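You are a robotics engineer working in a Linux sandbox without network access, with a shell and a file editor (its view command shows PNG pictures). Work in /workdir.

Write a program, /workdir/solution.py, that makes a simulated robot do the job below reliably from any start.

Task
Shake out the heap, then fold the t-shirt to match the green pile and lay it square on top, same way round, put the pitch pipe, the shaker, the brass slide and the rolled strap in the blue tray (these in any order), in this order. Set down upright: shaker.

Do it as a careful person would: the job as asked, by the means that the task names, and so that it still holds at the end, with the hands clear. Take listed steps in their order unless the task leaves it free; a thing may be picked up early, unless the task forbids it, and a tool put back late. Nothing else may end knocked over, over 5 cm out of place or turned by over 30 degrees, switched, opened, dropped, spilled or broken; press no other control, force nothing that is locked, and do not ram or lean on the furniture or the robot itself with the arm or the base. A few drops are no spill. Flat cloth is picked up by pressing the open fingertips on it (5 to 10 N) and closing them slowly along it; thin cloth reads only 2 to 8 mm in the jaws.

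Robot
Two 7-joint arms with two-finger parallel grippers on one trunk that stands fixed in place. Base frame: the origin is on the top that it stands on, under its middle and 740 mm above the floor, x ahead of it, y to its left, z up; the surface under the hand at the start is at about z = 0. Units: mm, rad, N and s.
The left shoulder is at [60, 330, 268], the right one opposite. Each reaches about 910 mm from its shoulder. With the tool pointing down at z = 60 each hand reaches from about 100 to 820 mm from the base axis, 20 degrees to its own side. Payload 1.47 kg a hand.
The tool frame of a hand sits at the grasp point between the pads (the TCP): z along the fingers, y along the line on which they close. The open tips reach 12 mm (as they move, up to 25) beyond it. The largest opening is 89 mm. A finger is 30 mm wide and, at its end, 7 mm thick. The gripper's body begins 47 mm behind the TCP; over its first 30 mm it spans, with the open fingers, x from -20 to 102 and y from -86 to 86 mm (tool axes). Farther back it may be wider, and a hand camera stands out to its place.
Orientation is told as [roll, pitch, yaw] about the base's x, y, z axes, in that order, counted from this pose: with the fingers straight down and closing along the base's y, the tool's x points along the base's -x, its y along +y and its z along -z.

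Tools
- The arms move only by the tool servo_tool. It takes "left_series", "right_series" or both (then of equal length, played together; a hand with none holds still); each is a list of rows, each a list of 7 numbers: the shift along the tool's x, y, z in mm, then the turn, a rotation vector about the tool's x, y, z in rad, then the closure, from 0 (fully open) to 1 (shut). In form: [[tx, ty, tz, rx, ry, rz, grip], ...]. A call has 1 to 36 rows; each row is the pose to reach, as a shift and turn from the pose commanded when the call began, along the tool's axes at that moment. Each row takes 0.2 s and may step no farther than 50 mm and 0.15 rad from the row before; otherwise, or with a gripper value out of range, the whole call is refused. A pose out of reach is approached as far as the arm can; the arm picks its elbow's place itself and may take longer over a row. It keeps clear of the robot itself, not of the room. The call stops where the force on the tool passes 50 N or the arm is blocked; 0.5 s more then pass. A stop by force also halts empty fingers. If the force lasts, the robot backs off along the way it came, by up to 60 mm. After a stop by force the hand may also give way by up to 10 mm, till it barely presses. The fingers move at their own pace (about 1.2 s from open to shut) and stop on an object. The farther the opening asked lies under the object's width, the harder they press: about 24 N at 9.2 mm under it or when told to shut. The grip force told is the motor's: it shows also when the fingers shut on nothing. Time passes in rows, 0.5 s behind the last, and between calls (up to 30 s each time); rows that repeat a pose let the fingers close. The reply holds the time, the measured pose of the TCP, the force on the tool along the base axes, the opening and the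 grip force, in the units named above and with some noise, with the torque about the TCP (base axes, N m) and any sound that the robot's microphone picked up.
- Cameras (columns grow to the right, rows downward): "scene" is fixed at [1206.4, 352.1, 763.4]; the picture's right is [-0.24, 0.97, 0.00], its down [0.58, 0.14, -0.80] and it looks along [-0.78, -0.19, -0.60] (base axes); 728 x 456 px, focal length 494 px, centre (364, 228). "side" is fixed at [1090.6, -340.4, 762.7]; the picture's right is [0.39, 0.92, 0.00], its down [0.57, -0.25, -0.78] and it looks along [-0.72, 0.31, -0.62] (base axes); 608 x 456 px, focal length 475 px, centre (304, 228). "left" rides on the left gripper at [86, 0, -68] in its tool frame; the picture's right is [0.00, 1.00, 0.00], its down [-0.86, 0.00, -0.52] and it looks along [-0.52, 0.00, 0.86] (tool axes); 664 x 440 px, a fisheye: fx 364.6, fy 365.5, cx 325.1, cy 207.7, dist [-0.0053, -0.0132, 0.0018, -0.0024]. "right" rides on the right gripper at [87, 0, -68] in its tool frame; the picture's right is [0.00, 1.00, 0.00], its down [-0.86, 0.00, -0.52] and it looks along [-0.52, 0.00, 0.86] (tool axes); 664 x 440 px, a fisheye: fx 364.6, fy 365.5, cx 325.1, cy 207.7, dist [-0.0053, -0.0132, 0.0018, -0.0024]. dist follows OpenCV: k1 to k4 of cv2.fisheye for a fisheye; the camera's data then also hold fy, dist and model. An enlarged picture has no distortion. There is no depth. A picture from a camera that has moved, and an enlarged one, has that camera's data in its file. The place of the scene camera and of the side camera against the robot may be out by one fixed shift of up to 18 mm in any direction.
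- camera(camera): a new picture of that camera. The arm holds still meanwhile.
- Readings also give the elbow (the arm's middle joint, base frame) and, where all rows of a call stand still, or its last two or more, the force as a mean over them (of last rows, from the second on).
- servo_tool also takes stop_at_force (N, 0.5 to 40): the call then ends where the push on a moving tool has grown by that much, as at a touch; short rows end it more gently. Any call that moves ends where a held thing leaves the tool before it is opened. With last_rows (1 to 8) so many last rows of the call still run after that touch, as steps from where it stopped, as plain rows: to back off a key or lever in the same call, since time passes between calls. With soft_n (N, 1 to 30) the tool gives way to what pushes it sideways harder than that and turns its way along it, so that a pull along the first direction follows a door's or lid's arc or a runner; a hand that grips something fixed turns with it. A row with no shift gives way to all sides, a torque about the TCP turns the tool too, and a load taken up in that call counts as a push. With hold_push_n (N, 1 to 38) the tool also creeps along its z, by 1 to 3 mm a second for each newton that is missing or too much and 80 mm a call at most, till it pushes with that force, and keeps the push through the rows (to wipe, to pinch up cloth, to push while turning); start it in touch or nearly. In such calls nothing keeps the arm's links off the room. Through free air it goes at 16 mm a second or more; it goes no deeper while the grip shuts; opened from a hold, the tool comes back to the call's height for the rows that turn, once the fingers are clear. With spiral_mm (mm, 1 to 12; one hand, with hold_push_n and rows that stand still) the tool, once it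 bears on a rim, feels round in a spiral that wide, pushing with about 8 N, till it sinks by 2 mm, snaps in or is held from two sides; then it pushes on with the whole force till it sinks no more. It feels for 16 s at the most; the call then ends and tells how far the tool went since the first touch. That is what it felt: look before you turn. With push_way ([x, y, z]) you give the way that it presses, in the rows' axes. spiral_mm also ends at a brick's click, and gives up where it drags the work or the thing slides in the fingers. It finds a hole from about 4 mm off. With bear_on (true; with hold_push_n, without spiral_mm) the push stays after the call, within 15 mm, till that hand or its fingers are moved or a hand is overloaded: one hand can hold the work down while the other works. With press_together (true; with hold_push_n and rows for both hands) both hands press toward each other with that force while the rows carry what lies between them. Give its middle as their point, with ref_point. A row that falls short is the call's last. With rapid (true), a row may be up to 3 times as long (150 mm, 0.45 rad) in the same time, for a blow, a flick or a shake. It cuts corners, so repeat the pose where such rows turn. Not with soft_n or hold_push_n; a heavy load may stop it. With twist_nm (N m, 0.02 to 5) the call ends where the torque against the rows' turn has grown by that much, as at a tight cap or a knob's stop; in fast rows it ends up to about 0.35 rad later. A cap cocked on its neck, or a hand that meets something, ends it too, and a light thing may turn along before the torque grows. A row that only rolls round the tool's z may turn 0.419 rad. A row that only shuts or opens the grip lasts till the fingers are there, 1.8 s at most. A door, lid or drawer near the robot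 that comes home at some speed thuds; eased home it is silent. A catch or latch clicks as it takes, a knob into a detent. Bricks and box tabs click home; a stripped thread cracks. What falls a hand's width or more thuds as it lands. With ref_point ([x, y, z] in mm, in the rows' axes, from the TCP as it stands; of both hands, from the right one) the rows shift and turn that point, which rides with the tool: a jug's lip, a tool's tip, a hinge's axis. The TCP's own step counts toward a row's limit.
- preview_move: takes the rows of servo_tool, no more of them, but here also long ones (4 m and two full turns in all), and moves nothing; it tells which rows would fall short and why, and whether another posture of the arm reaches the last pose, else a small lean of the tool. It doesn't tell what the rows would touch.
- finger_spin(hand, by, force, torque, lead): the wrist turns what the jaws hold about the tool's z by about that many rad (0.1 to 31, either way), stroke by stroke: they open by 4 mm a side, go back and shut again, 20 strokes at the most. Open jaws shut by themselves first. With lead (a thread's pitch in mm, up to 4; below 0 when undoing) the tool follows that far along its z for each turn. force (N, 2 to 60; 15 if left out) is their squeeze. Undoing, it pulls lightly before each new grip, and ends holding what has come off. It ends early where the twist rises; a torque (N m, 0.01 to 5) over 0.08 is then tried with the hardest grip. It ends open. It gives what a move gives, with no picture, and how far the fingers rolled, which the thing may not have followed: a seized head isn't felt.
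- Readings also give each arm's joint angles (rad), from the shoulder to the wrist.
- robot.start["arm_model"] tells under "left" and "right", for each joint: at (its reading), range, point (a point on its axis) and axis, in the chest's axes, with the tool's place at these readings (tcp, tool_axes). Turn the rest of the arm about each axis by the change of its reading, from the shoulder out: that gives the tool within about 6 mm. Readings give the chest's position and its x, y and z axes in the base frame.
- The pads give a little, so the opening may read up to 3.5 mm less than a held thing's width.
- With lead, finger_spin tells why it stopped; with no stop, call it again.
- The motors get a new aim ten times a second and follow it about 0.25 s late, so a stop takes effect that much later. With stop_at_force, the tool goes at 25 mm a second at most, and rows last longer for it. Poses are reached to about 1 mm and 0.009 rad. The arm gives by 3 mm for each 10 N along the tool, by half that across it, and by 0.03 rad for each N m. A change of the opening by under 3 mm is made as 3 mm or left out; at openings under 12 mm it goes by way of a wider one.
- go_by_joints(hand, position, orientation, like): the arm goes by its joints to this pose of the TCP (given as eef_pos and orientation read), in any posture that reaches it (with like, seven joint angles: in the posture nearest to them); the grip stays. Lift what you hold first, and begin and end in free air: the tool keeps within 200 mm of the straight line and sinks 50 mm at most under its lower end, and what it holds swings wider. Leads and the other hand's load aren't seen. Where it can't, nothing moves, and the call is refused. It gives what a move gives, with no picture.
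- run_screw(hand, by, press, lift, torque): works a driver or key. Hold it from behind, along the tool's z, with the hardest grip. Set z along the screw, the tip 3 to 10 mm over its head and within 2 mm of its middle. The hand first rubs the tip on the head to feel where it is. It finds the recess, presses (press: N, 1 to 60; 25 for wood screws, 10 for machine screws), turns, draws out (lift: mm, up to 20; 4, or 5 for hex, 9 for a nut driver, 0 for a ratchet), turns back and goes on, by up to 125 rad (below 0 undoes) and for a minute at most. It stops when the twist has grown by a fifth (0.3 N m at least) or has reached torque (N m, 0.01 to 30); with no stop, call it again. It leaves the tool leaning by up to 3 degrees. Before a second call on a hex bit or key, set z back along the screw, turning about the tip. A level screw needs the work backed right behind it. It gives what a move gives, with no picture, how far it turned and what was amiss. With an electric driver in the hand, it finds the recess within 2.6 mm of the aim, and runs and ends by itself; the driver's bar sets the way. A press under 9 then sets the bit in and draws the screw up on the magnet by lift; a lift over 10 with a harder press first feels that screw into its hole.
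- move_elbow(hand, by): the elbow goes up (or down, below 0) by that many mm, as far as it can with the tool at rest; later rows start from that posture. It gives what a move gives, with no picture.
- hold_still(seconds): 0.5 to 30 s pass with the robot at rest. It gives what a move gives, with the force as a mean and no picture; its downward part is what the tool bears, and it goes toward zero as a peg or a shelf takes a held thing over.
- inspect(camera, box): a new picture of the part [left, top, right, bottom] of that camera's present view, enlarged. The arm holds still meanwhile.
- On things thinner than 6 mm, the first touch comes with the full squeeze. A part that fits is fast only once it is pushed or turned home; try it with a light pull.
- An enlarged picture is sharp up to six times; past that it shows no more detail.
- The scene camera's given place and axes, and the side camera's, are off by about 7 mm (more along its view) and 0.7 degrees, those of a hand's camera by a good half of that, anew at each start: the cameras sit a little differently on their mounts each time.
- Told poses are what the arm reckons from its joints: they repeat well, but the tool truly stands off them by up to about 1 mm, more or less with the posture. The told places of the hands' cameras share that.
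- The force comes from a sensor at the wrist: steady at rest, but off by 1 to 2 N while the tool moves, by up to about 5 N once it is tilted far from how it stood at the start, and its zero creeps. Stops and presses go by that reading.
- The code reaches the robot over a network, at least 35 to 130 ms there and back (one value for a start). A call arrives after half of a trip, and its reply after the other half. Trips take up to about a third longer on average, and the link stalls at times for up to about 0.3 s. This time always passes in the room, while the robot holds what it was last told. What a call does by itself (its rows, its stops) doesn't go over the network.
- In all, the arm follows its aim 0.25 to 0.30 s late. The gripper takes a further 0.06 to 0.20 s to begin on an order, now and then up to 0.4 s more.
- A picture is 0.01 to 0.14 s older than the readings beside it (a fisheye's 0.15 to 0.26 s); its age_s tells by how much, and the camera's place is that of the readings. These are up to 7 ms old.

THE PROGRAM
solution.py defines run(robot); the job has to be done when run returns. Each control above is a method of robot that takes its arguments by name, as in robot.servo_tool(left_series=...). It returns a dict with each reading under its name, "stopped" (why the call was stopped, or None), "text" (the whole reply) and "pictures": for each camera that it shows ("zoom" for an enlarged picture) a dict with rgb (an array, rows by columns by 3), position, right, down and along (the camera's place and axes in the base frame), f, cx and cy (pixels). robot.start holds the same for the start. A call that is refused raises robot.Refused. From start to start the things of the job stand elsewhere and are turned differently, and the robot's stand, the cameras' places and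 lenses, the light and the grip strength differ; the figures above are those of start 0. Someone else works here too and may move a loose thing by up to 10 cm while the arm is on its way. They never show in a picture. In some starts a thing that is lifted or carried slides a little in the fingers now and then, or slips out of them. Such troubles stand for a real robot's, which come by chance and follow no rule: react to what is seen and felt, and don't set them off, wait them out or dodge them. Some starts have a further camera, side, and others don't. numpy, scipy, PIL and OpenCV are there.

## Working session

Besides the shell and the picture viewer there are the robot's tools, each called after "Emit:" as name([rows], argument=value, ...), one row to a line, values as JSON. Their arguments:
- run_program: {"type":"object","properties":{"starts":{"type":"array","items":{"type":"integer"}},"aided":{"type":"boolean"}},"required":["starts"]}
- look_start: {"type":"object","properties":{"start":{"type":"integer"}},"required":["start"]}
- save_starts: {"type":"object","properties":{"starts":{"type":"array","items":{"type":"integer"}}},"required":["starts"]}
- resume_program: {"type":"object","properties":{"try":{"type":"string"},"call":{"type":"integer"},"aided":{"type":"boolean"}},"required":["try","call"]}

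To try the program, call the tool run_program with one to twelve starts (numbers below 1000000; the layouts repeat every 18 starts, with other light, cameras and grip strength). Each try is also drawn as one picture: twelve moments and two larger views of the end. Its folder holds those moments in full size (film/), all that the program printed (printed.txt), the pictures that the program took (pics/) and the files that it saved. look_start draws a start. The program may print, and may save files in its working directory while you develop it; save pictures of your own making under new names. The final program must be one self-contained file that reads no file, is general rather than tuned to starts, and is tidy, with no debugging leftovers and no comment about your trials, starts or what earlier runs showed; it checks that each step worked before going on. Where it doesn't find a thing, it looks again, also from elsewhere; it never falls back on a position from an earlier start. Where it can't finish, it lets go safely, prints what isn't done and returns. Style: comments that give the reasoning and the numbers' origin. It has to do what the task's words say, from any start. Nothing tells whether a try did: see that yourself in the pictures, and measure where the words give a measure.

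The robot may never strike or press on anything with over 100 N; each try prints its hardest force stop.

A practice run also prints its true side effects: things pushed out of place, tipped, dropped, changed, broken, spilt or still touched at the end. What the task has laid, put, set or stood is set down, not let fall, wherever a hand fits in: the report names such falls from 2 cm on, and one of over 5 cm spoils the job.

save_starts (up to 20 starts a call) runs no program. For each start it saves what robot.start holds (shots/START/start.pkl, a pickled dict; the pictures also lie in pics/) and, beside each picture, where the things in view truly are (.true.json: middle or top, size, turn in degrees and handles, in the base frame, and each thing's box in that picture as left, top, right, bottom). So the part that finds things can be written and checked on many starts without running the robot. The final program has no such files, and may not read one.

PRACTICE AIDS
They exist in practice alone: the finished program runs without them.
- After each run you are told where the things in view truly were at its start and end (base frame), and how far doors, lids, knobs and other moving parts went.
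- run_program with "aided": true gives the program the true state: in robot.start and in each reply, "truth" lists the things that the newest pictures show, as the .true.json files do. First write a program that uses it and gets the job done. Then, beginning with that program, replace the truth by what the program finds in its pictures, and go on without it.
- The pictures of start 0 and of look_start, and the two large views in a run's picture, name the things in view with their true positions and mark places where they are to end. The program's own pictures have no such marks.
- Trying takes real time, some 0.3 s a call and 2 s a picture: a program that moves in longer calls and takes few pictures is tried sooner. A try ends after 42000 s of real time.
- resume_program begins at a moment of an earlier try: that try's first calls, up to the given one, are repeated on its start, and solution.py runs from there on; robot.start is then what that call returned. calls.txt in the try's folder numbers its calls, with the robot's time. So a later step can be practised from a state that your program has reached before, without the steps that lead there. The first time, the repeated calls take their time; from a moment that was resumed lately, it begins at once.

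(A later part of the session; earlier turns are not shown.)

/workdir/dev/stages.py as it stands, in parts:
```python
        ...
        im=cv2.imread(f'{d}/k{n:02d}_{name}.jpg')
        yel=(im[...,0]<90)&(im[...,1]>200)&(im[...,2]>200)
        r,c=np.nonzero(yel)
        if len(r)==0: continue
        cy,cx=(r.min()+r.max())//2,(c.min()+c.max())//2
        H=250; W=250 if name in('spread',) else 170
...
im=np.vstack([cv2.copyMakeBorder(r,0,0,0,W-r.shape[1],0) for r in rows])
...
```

View /workdir/viz/s1.jpg

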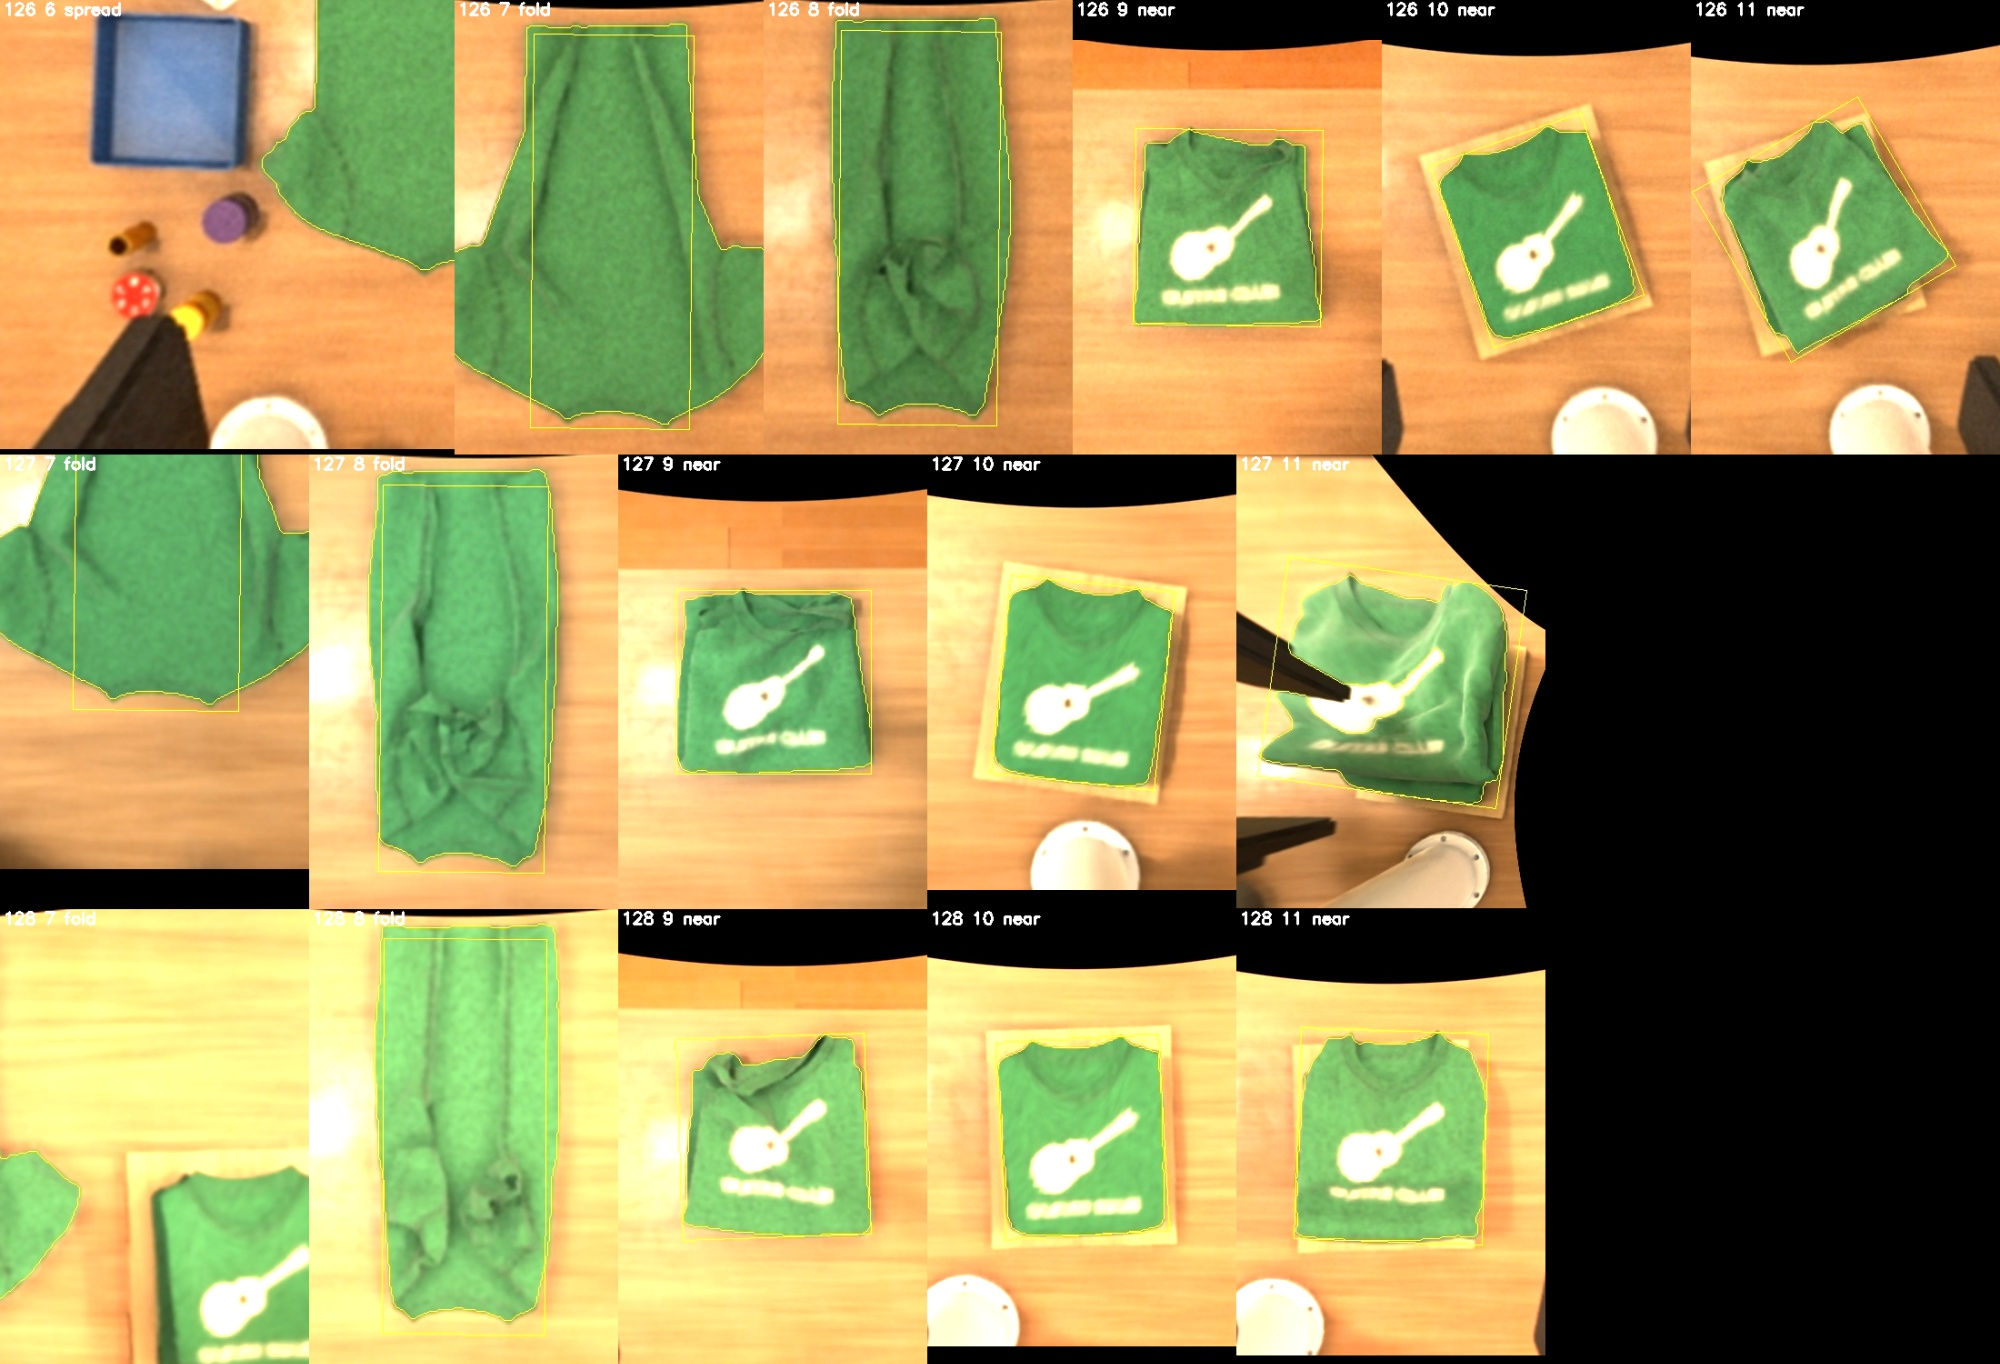

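```bash
cd /workdir && python3 - <<'EOF'
s=open('dev/stages.py').read()
s=s.replace("yel=(im[...,0]<90)&(im[...,1]>200)&(im[...,2]>200)","f=im.astype(int); g=(f[...,1]>f[...,2]*1.1+5)&(f[...,1]>f[...,0]*1.15); yel=(f[...,0]<130)&(f[...,1]>190)&(f[...,2]>150)&(f[...,1]>f[...,2]-8)&(cv2.dilate(np.uint8(cv2.morphologyEx(np.uint8(g),cv2.MORPH_OPEN,np.ones((5,5)))),np.ones((7,7)))>0)")
s=s.replace("cy,cx=(r.min()+r.max())//2,(c.min()+c.max())//2","cy,cx=int(np.percentile(r,[2,98]).mean()),int(np.percentile(c,[5,95]).mean())")
s=s.replace("im*1.35","im*(150/max(60,np.median(im[H-40:H+40,W-40:W+40,1])))")
open('dev/stages.py','w').write(s)
EOF
python3 dev/stages.py 014 viz/s2.jpg 129 133 135 && python3 dev/stages.py 014 viz/s3.jpg 137 138 130 && python3 dev/stages.py 014 viz/s4.jpg 132 136 142
```

```text
(no output)
```

View /workdir/viz/s2.jpg

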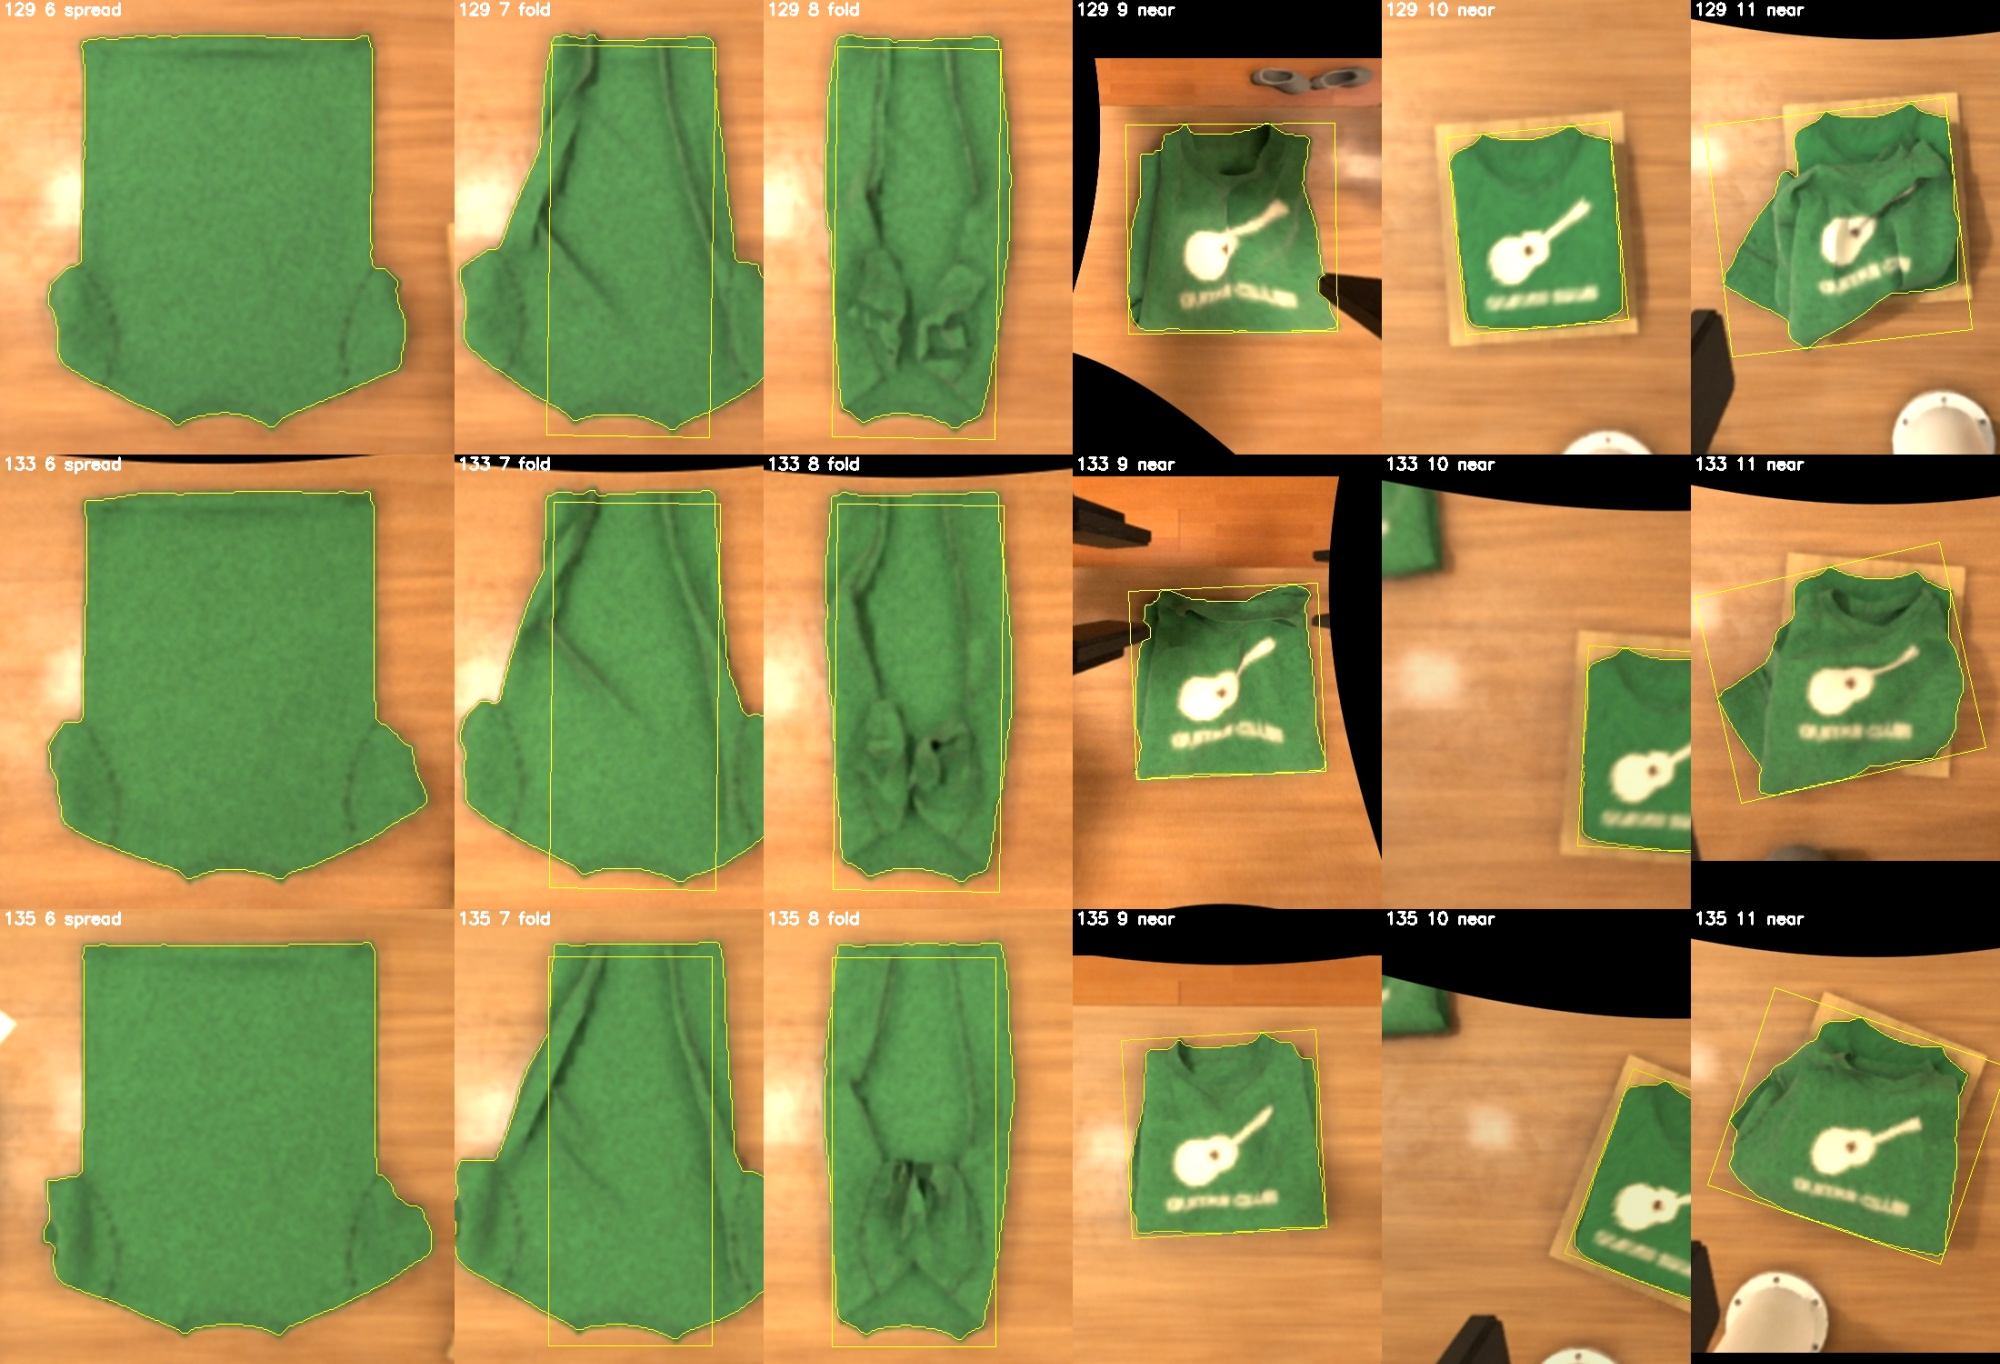

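View /workdir/viz/s3.jpg

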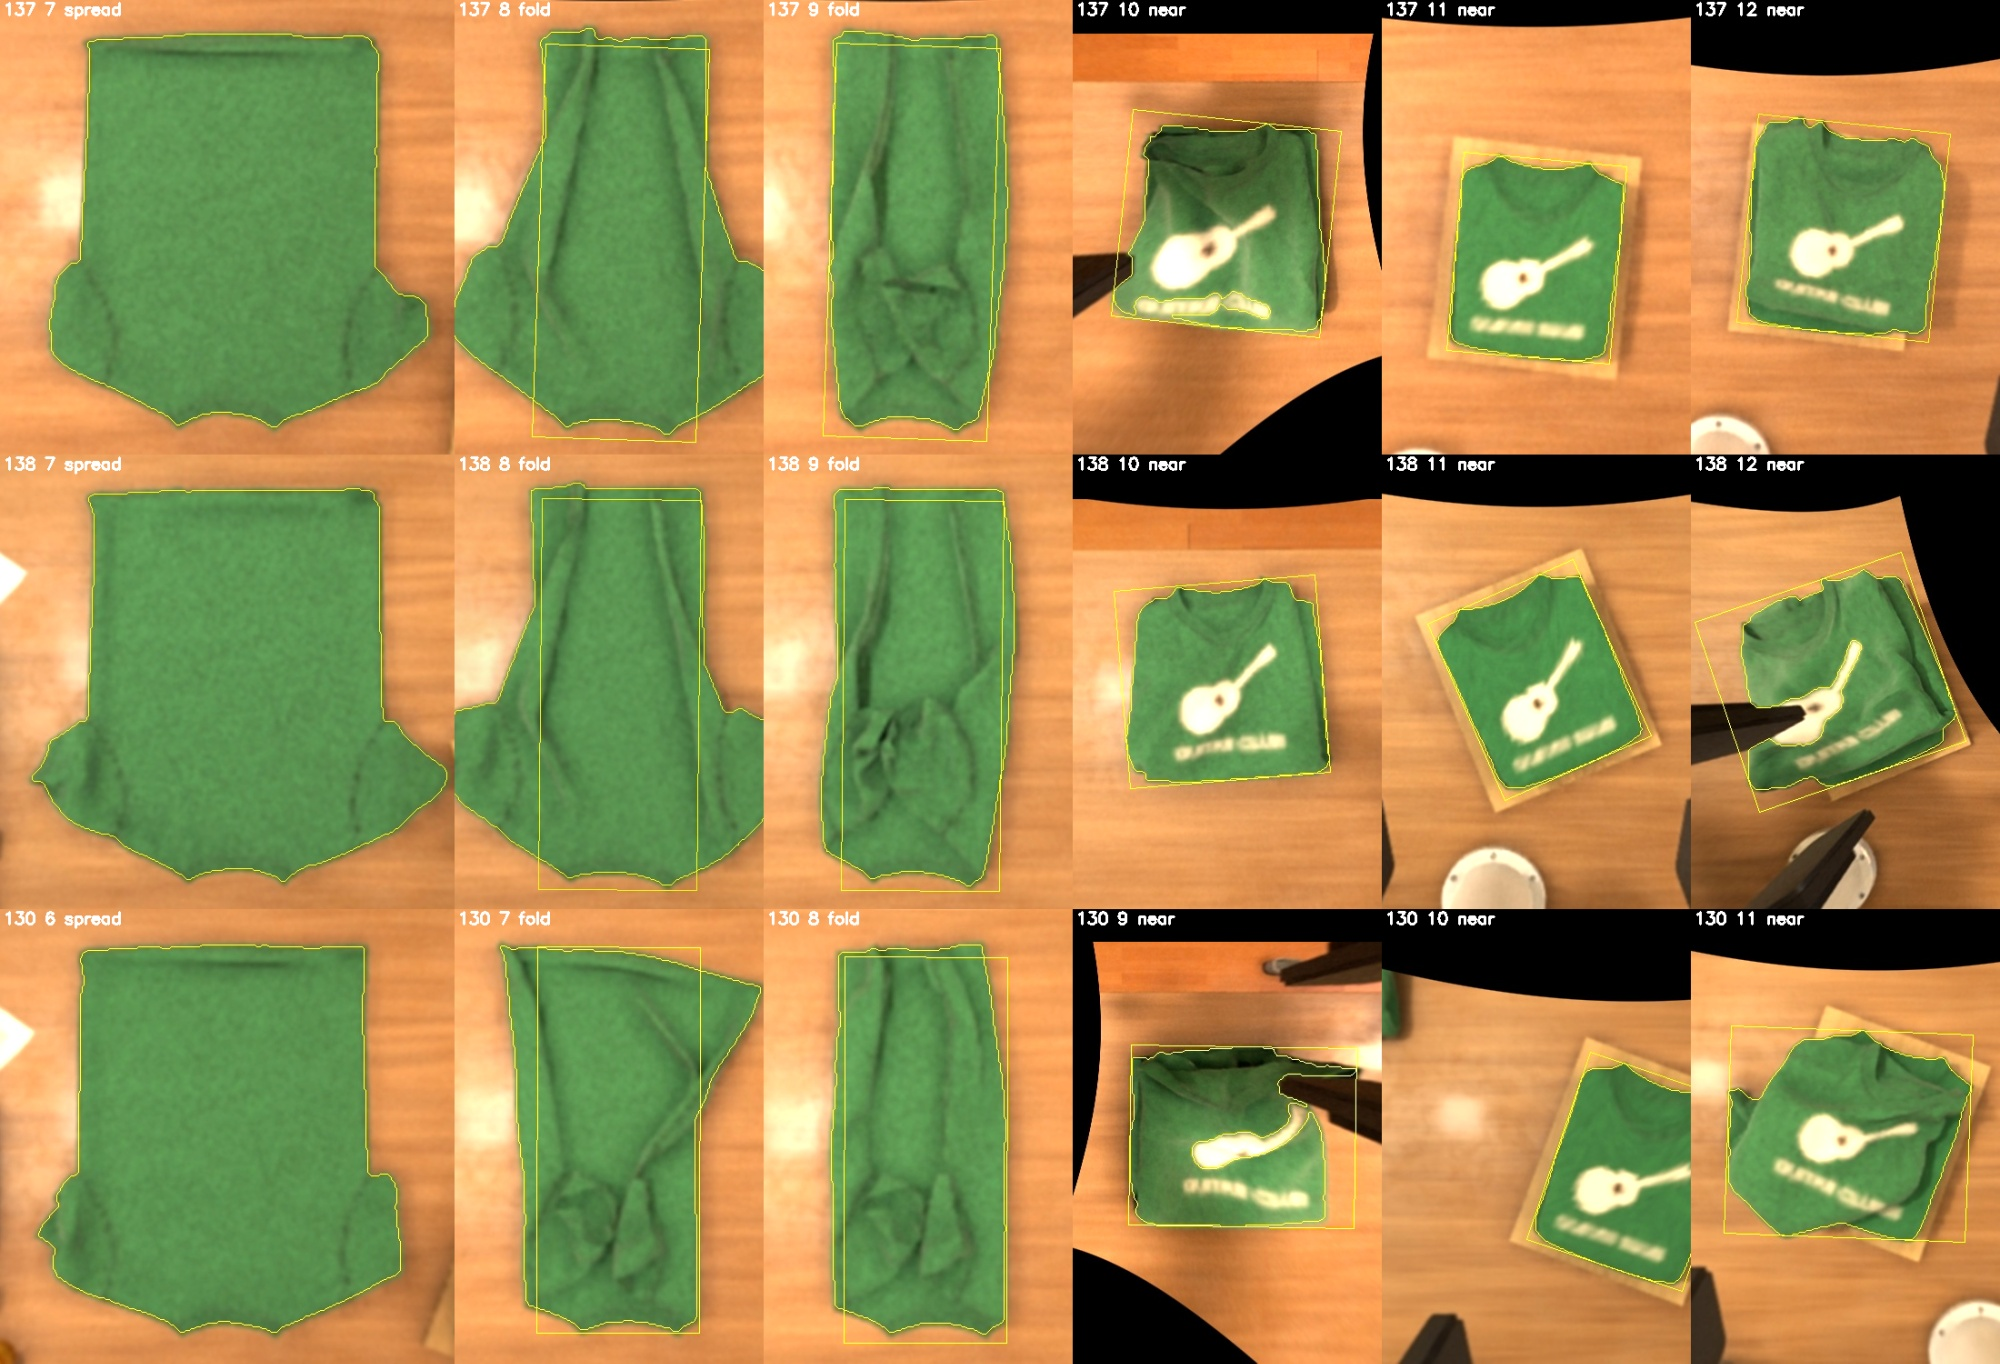

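View /workdir/viz/s4.jpg

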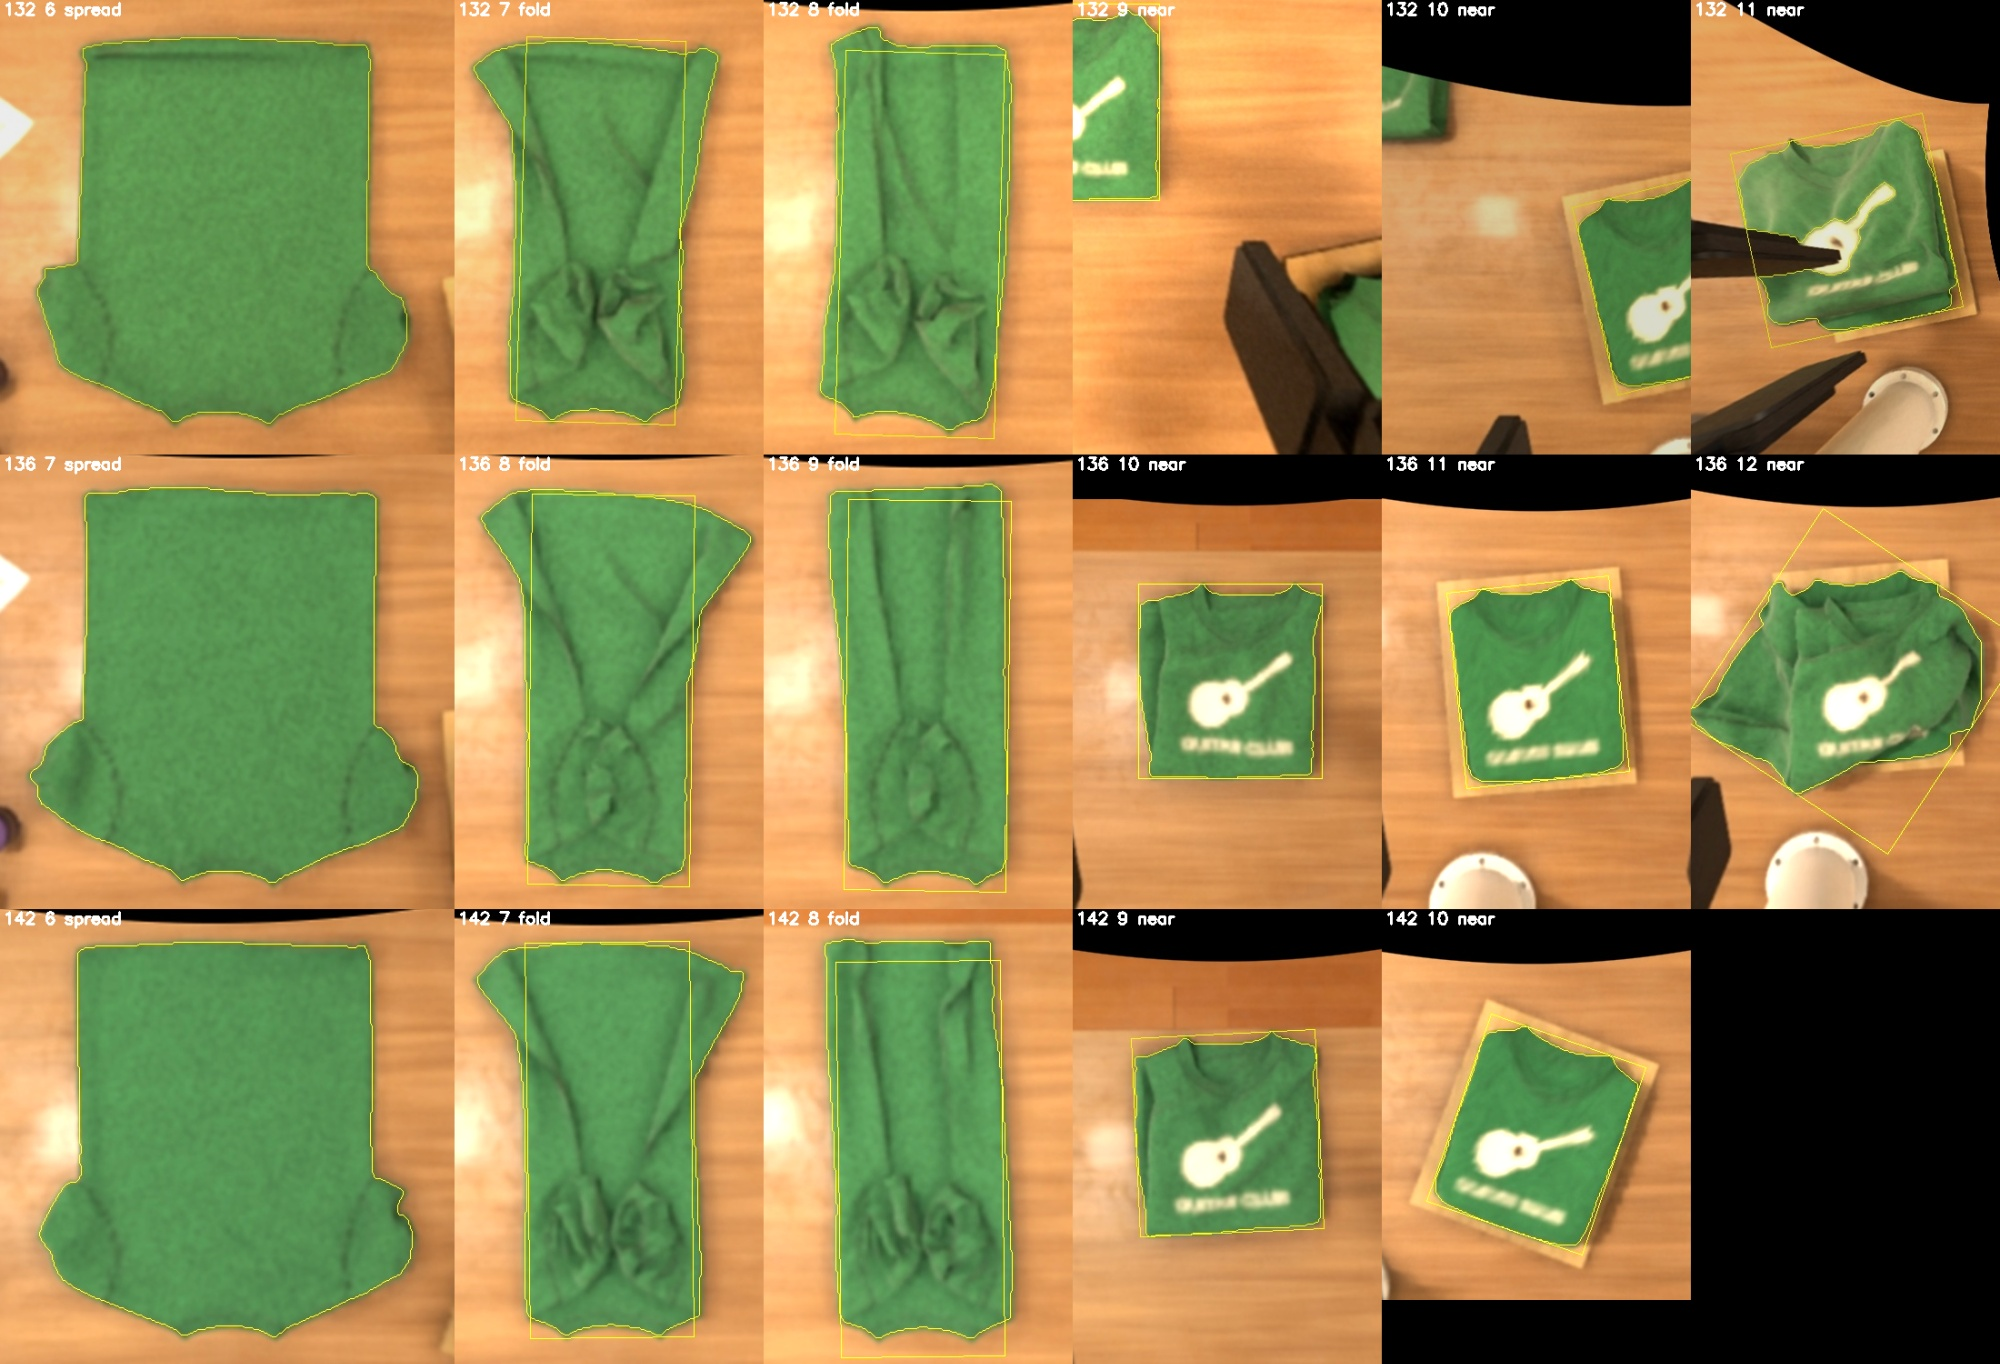

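```bash
cd /workdir && for s in 127; do echo "=== $s"; sed -n '/^half/,$p' runs/014_start$s/log.txt | cut -c1-420 | head -60; done
```

```text
=== 127
half Box(centre=array([457.31,  47.28]), axis=array([ 1.  , -0.01]), length=433.4095381449106, width=318.0557469592154) 31.748786045302268 16.595084554756 -32.15370149054627
  t=134.7 dt=2.9 wall=9 n=7 {'rapid': True} l:[332.0, 581.0, 382.8] e=4 F[0.3, 0.0, 0.0] w=88.8 r:[331.0, -581.1, 380.4] e=2 F[0.4, -0.2, -0.2] w=88.8
HOLD 0.04 (-1, 0.15, 0) 0.04 (-1, 0.15, 0)
  t=139.8 dt=5.1 wall=12 n=8 {'rapid': True} l:[272.9, 117.9, 129.7] e=3 F[0.6, 0.0, -0.1] w=30.0 r:[271.4, -18.5, 129.6] e=2 F[0.2, -0.4, -0.3] w=30.0
  t=141.8 dt=2.0 wall=20 n=4  l:[272.9, 117.4, 30.8] e=3 F[0.0, 0.3, 2.7] w=30.0 r:[271.9, -17.7, 30.4] e=2 F[0.7, -1.0, 2.5] w=30.0
  t=144.0 dt=2.2 wall=87 n=1  l:[274.1, 116.8, 31.0] e=2 F[1.6, 0.1, 3.6] w=2.0 r:[271.9, -17.7, 30.9] e=2 F[1.0, -0.1, 2.8] w=4.0
  t=148.8 dt=4.8 wall=199 n=17  l:[642.1, 115.8, 46.1] e=1 F[0.6, 0.1, 0.4] w=1.6 r:[640.9, -24.3, 47.2] e=1 F[0.6, -0.5, 0.5] w=3.6
  t=150.8 dt=2.0 wall=69 n=4  l:[677.4, 114.4, 116.2] e=0 F[0.5, 0.0, -0.3] w=37.6 r:[675.1, -24.7, 115.1] e=1 F[0.6, -0.4, -0.4] w=37.6
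  t=154.2 dt=3.4 wall=36 n=9 {'rapid': True} l:[528.7, 46.3, 355.9] e=1 F[0.2, -0.2, -0.2] w=88.8 r:[331.7, -580.0, 381.1] e=2 F[0.4, -0.1, -0.2] w=88.8
  TRUTH [[650.0, 82.0, 14.0], [654.0, 10.0, 9.0], [558.0, 47.0, 11.0], [547.0, 78.0, 9.0]] [652.0, 30.0, 33.0] 53.0 0.28
SKETCH 9 near [  60. -850.] (740, 1700) 18:26:26
PACKET Box(centre=array([570.56,  41.59]), axis=array([ 1.  , -0.01]), length=202.03878801986195, width=215.0996195071748) 18:26:26
  t=156.8 dt=2.6 wall=9 n=8 {'rapid': True} l:[330.9, 581.8, 381.7] e=3 F[0.4, -0.4, 0.1] w=88.8 r:[252.1, -328.1, 356.4] e=1 F[0.5, -0.5, -0.1] w=88.8
  TRUTH [[650.0, 82.0, 14.0], [654.0, 10.0, 9.0], [558.0, 47.0, 11.0], [547.0, 78.0, 9.0]] [652.0, 30.0, 33.0] 53.0 0.28
SKETCH 10 near [  60. -850.] (740, 1700) 18:26:38
transfer Box(centre=array([570.56,  41.59]), axis=array([ 1.  , -0.01]), length=202.03878801986195, width=215.0996195071748) 22 162.03878801986195 [491.55  42.48] [ 226.1  -321.63]
  t=159.4 dt=2.6 wall=8 n=4 {'rapid': True} l:[331.0, 582.0, 381.7] e=3 F[0.4, 0.1, 0.0] w=88.8 r:[330.3, -579.9, 380.5] e=1 F[0.2, -0.2, -0.1] w=88.8
HOLD 0.04 (-1, 0.15, 0) 0.11 (-1, 0.3, 0)
  t=163.9 dt=4.5 wall=11 n=8 {'rapid': True} l:[491.1, 108.2, 130.5] e=2 F[0.8, 0.0, 0.2] w=39.6 r:[490.6, -23.2, 131.8] e=0 F[0.7, -0.2, -0.4] w=40.0
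  t=165.3 dt=1.4 wall=35 n=4  l:[492.8, 107.8, 33.7] e=4 F[0.6, 0.8, 6.5] w=40.4 r:[492.0, -23.9, 34.3] e=3 F[0.3, -0.6, 3.8] w=40.4
  t=167.3 dt=2.0 wall=125 n=1  l:[494.4, 107.0, 35.1] e=5 F[2.1, -0.3, 9.6] w=8.8 r:[492.1, -24.0, 35.4] e=4 F[1.0, -0.5, 5.7] w=8.4
  t=173.9 dt=6.6 wall=335 n=28  l:[230.0, -252.9, 88.3] e=5 F[0.4, -0.1, 4.8] w=8.0 r:[220.4, -391.8, 87.6] e=2 F[1.5, 0.4, 1.5] w=8.0
  t=177.1 dt=3.2 wall=174 n=4  l:[220.8, -251.1, 141.1] e=15 F[0.5, -0.1, 0.0] w=50.0 r:[210.0, -390.2, 157.1] e=1 F[0.9, -0.7, -0.1] w=49.6 left hand out of reach, approached as far as the arm can: row 4 (row 4: the arm would meet the other arm; short by 14.0 mm and 0.0 rad)
  t=177.9 dt=0.8 wall=3 n=10 {'rapid': True} l:[220.3, -250.9, 143.2] e=871 F[0.5, 0.3, -0.2] w=50.0 r:[210.2, -391.0, 170.6] e=200 F[0.7, -0.2, -0.4] w=49.6 left hand out of reach, approached as far as the arm can: row 1 (row 1: the arm would meet the other arm; short by 27.0 mm and 0.0 rad)
  TRUTH [[403.0, -292.0, 64.0], [385.0, -384.0, 61.0], [313.0, -337.0, 61.0], [283.0, -286.0, 62.0]] [399.0, -335.0, 61.0] 85.0 0.3
SKETCH 11 near [  60. -850.] (740, 1700) 18:38:33
LAID Box(centre=array([ 306.91, -318.58]), axis=array([ 0.99, -0.14]), length=243.33348362293282, width=264.63122376029844) [-104.76 -118.36] [138.2  147.12] Box(centre=array([ 286.8 , -327.94]), axis=array([ 0.99, -0.1 ]), length=219.27312442675012, width=181.06382854919076) 18:38:33
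  t=179.7 dt=1.8 wall=5 n=9 {'rapid': True} l:[220.4, -251.1, 143.4] e=684 F[0.5, 0.4, -0.2] w=88.8 r:[210.3, -390.9, 170.4] e=307 F[0.7, -0.4, -0.4] w=88.8 left hand out of reach, approached as far as the arm can: row 1 (row 1: the arm would meet the other arm; short by 27.0 mm and 0.0 rad)
  TRUTH [[403.0, -292.0, 64.0], [385.0, -384.0, 61.0], [313.0, -337.0, 61.0], [283.0, -286.0, 62.0]] [399.0, -335.0, 61.0] 85.0 0.3
   see ('brass', 10.1, [682.0, -553.0], array([0.26, 0.97]))
SKETCH 12 things [  60.   -534.57] (580, 760) 18:38:42
  t=180.6 dt=0.9 wall=3 n=10 {'rapid': True} l:[220.4, -251.1, 143.4] e=842 F[0.5, 0.4, -0.1] w=88.8 r:[210.3, -390.9, 170.4] e=307 F[0.7, -0.4, -0.5] w=88.8 left hand out of reach, approached as far as the arm can: row 1 (row 1: the arm would meet the other arm; short by 27.0 mm and 0.0 rad)
  TRUTH [[403.0, -292.0, 64.0], [385.0, -384.0, 61.0], [313.0, -337.0, 61.0], [283.0, -286.0, 62.0]] [399.0, -335.0, 61.0] 85.0 0.3
   see ('brass', 10.2, [682.0, -553.0], array([0.26, 0.97]))
SKETCH 13 things [  60.   -534.57] (580, 760) 18:38:47
  t=181.5 dt=0.9 wall=3 n=8 {'rapid': True} l:[220.4, -251.1, 143.4] e=502 F[0.6, 0.2, -0.2] w=88.8 r:[210.3, -390.9, 170.4] e=307 F[0.9, -0.5, -0.4] w=88.8 left hand out of reach, approached as far as the arm can: row 1 (row 1: the arm would meet the other arm; short by 27.0 mm and 0.0 rad)
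  TRUTH [[403.0, -292.0, 64.0], [385.0, -384.0, 61.0], [313.0, -337.0, 61.0], [283.0, -286.0, 62.0]] [399.0, -335.0, 61.0] 85.0 0.3
   see ('brass', 10.2, [682.0, -553.0], array([0.26, 0.97]))
SKETCH 14 things [  60.   -534.57] (580, 760) 18:38:53
  t=182.5 dt=1.0 wall=3 n=8 {'rapid': True} l:[220.4, -251.1, 143.4] e=665 F[0.4, 0.3, -0.2] w=88.8 r:[210.3, -390.9, 170.4] e=307 F[0.6, -0.5, -0.3] w=88.8 left hand out of reach, approached as far as the arm can: row 1 (row 1: the arm would meet the other arm; short by 27.0 mm and 0.0 rad)
  TRUTH [[403.0, -292.0, 64.0], [385.0, -384.0, 61.0], [313.0, -337.0, 61.0], [283.0, -286.0, 62.0]] [399.0, -335.0, 61.0] 85.0 0.3
   see ('brass', 10.1, [682.0, -553.0], array([0.26, 0.97]))
SKETCH 15 things [  60.   -534.57] (580, 760) 18:38:58
  t=183.4 dt=0.9 wall=3 n=9 {'rapid': True} l:[220.4, -251.1, 143.3] e=760 F[0.5, 0.4, -0.2] w=88.8 r:[210.3, -390.9, 170.4] e=307 F[0.7, -0.5, -0.6] w=88.8 left hand out of reach, approached as far as the arm can: row 1 (row 1: the arm would meet the other arm; short by 27.0 mm and 0.0 rad)
  TRUTH [[403.0, -292.0, 64.0], [385.0, -384.0, 61.0], [313.0, -337.0, 61.0], [283.0, -286.0, 62.0]] [399.0, -335.0, 61.0] 85.0 0.3
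   see ('brass', 10.2, [682.0, -553.0], array([0.26, 0.97]))
SKETCH 16 things [  60.   -534.57] (580, 760) 18:39:03
```

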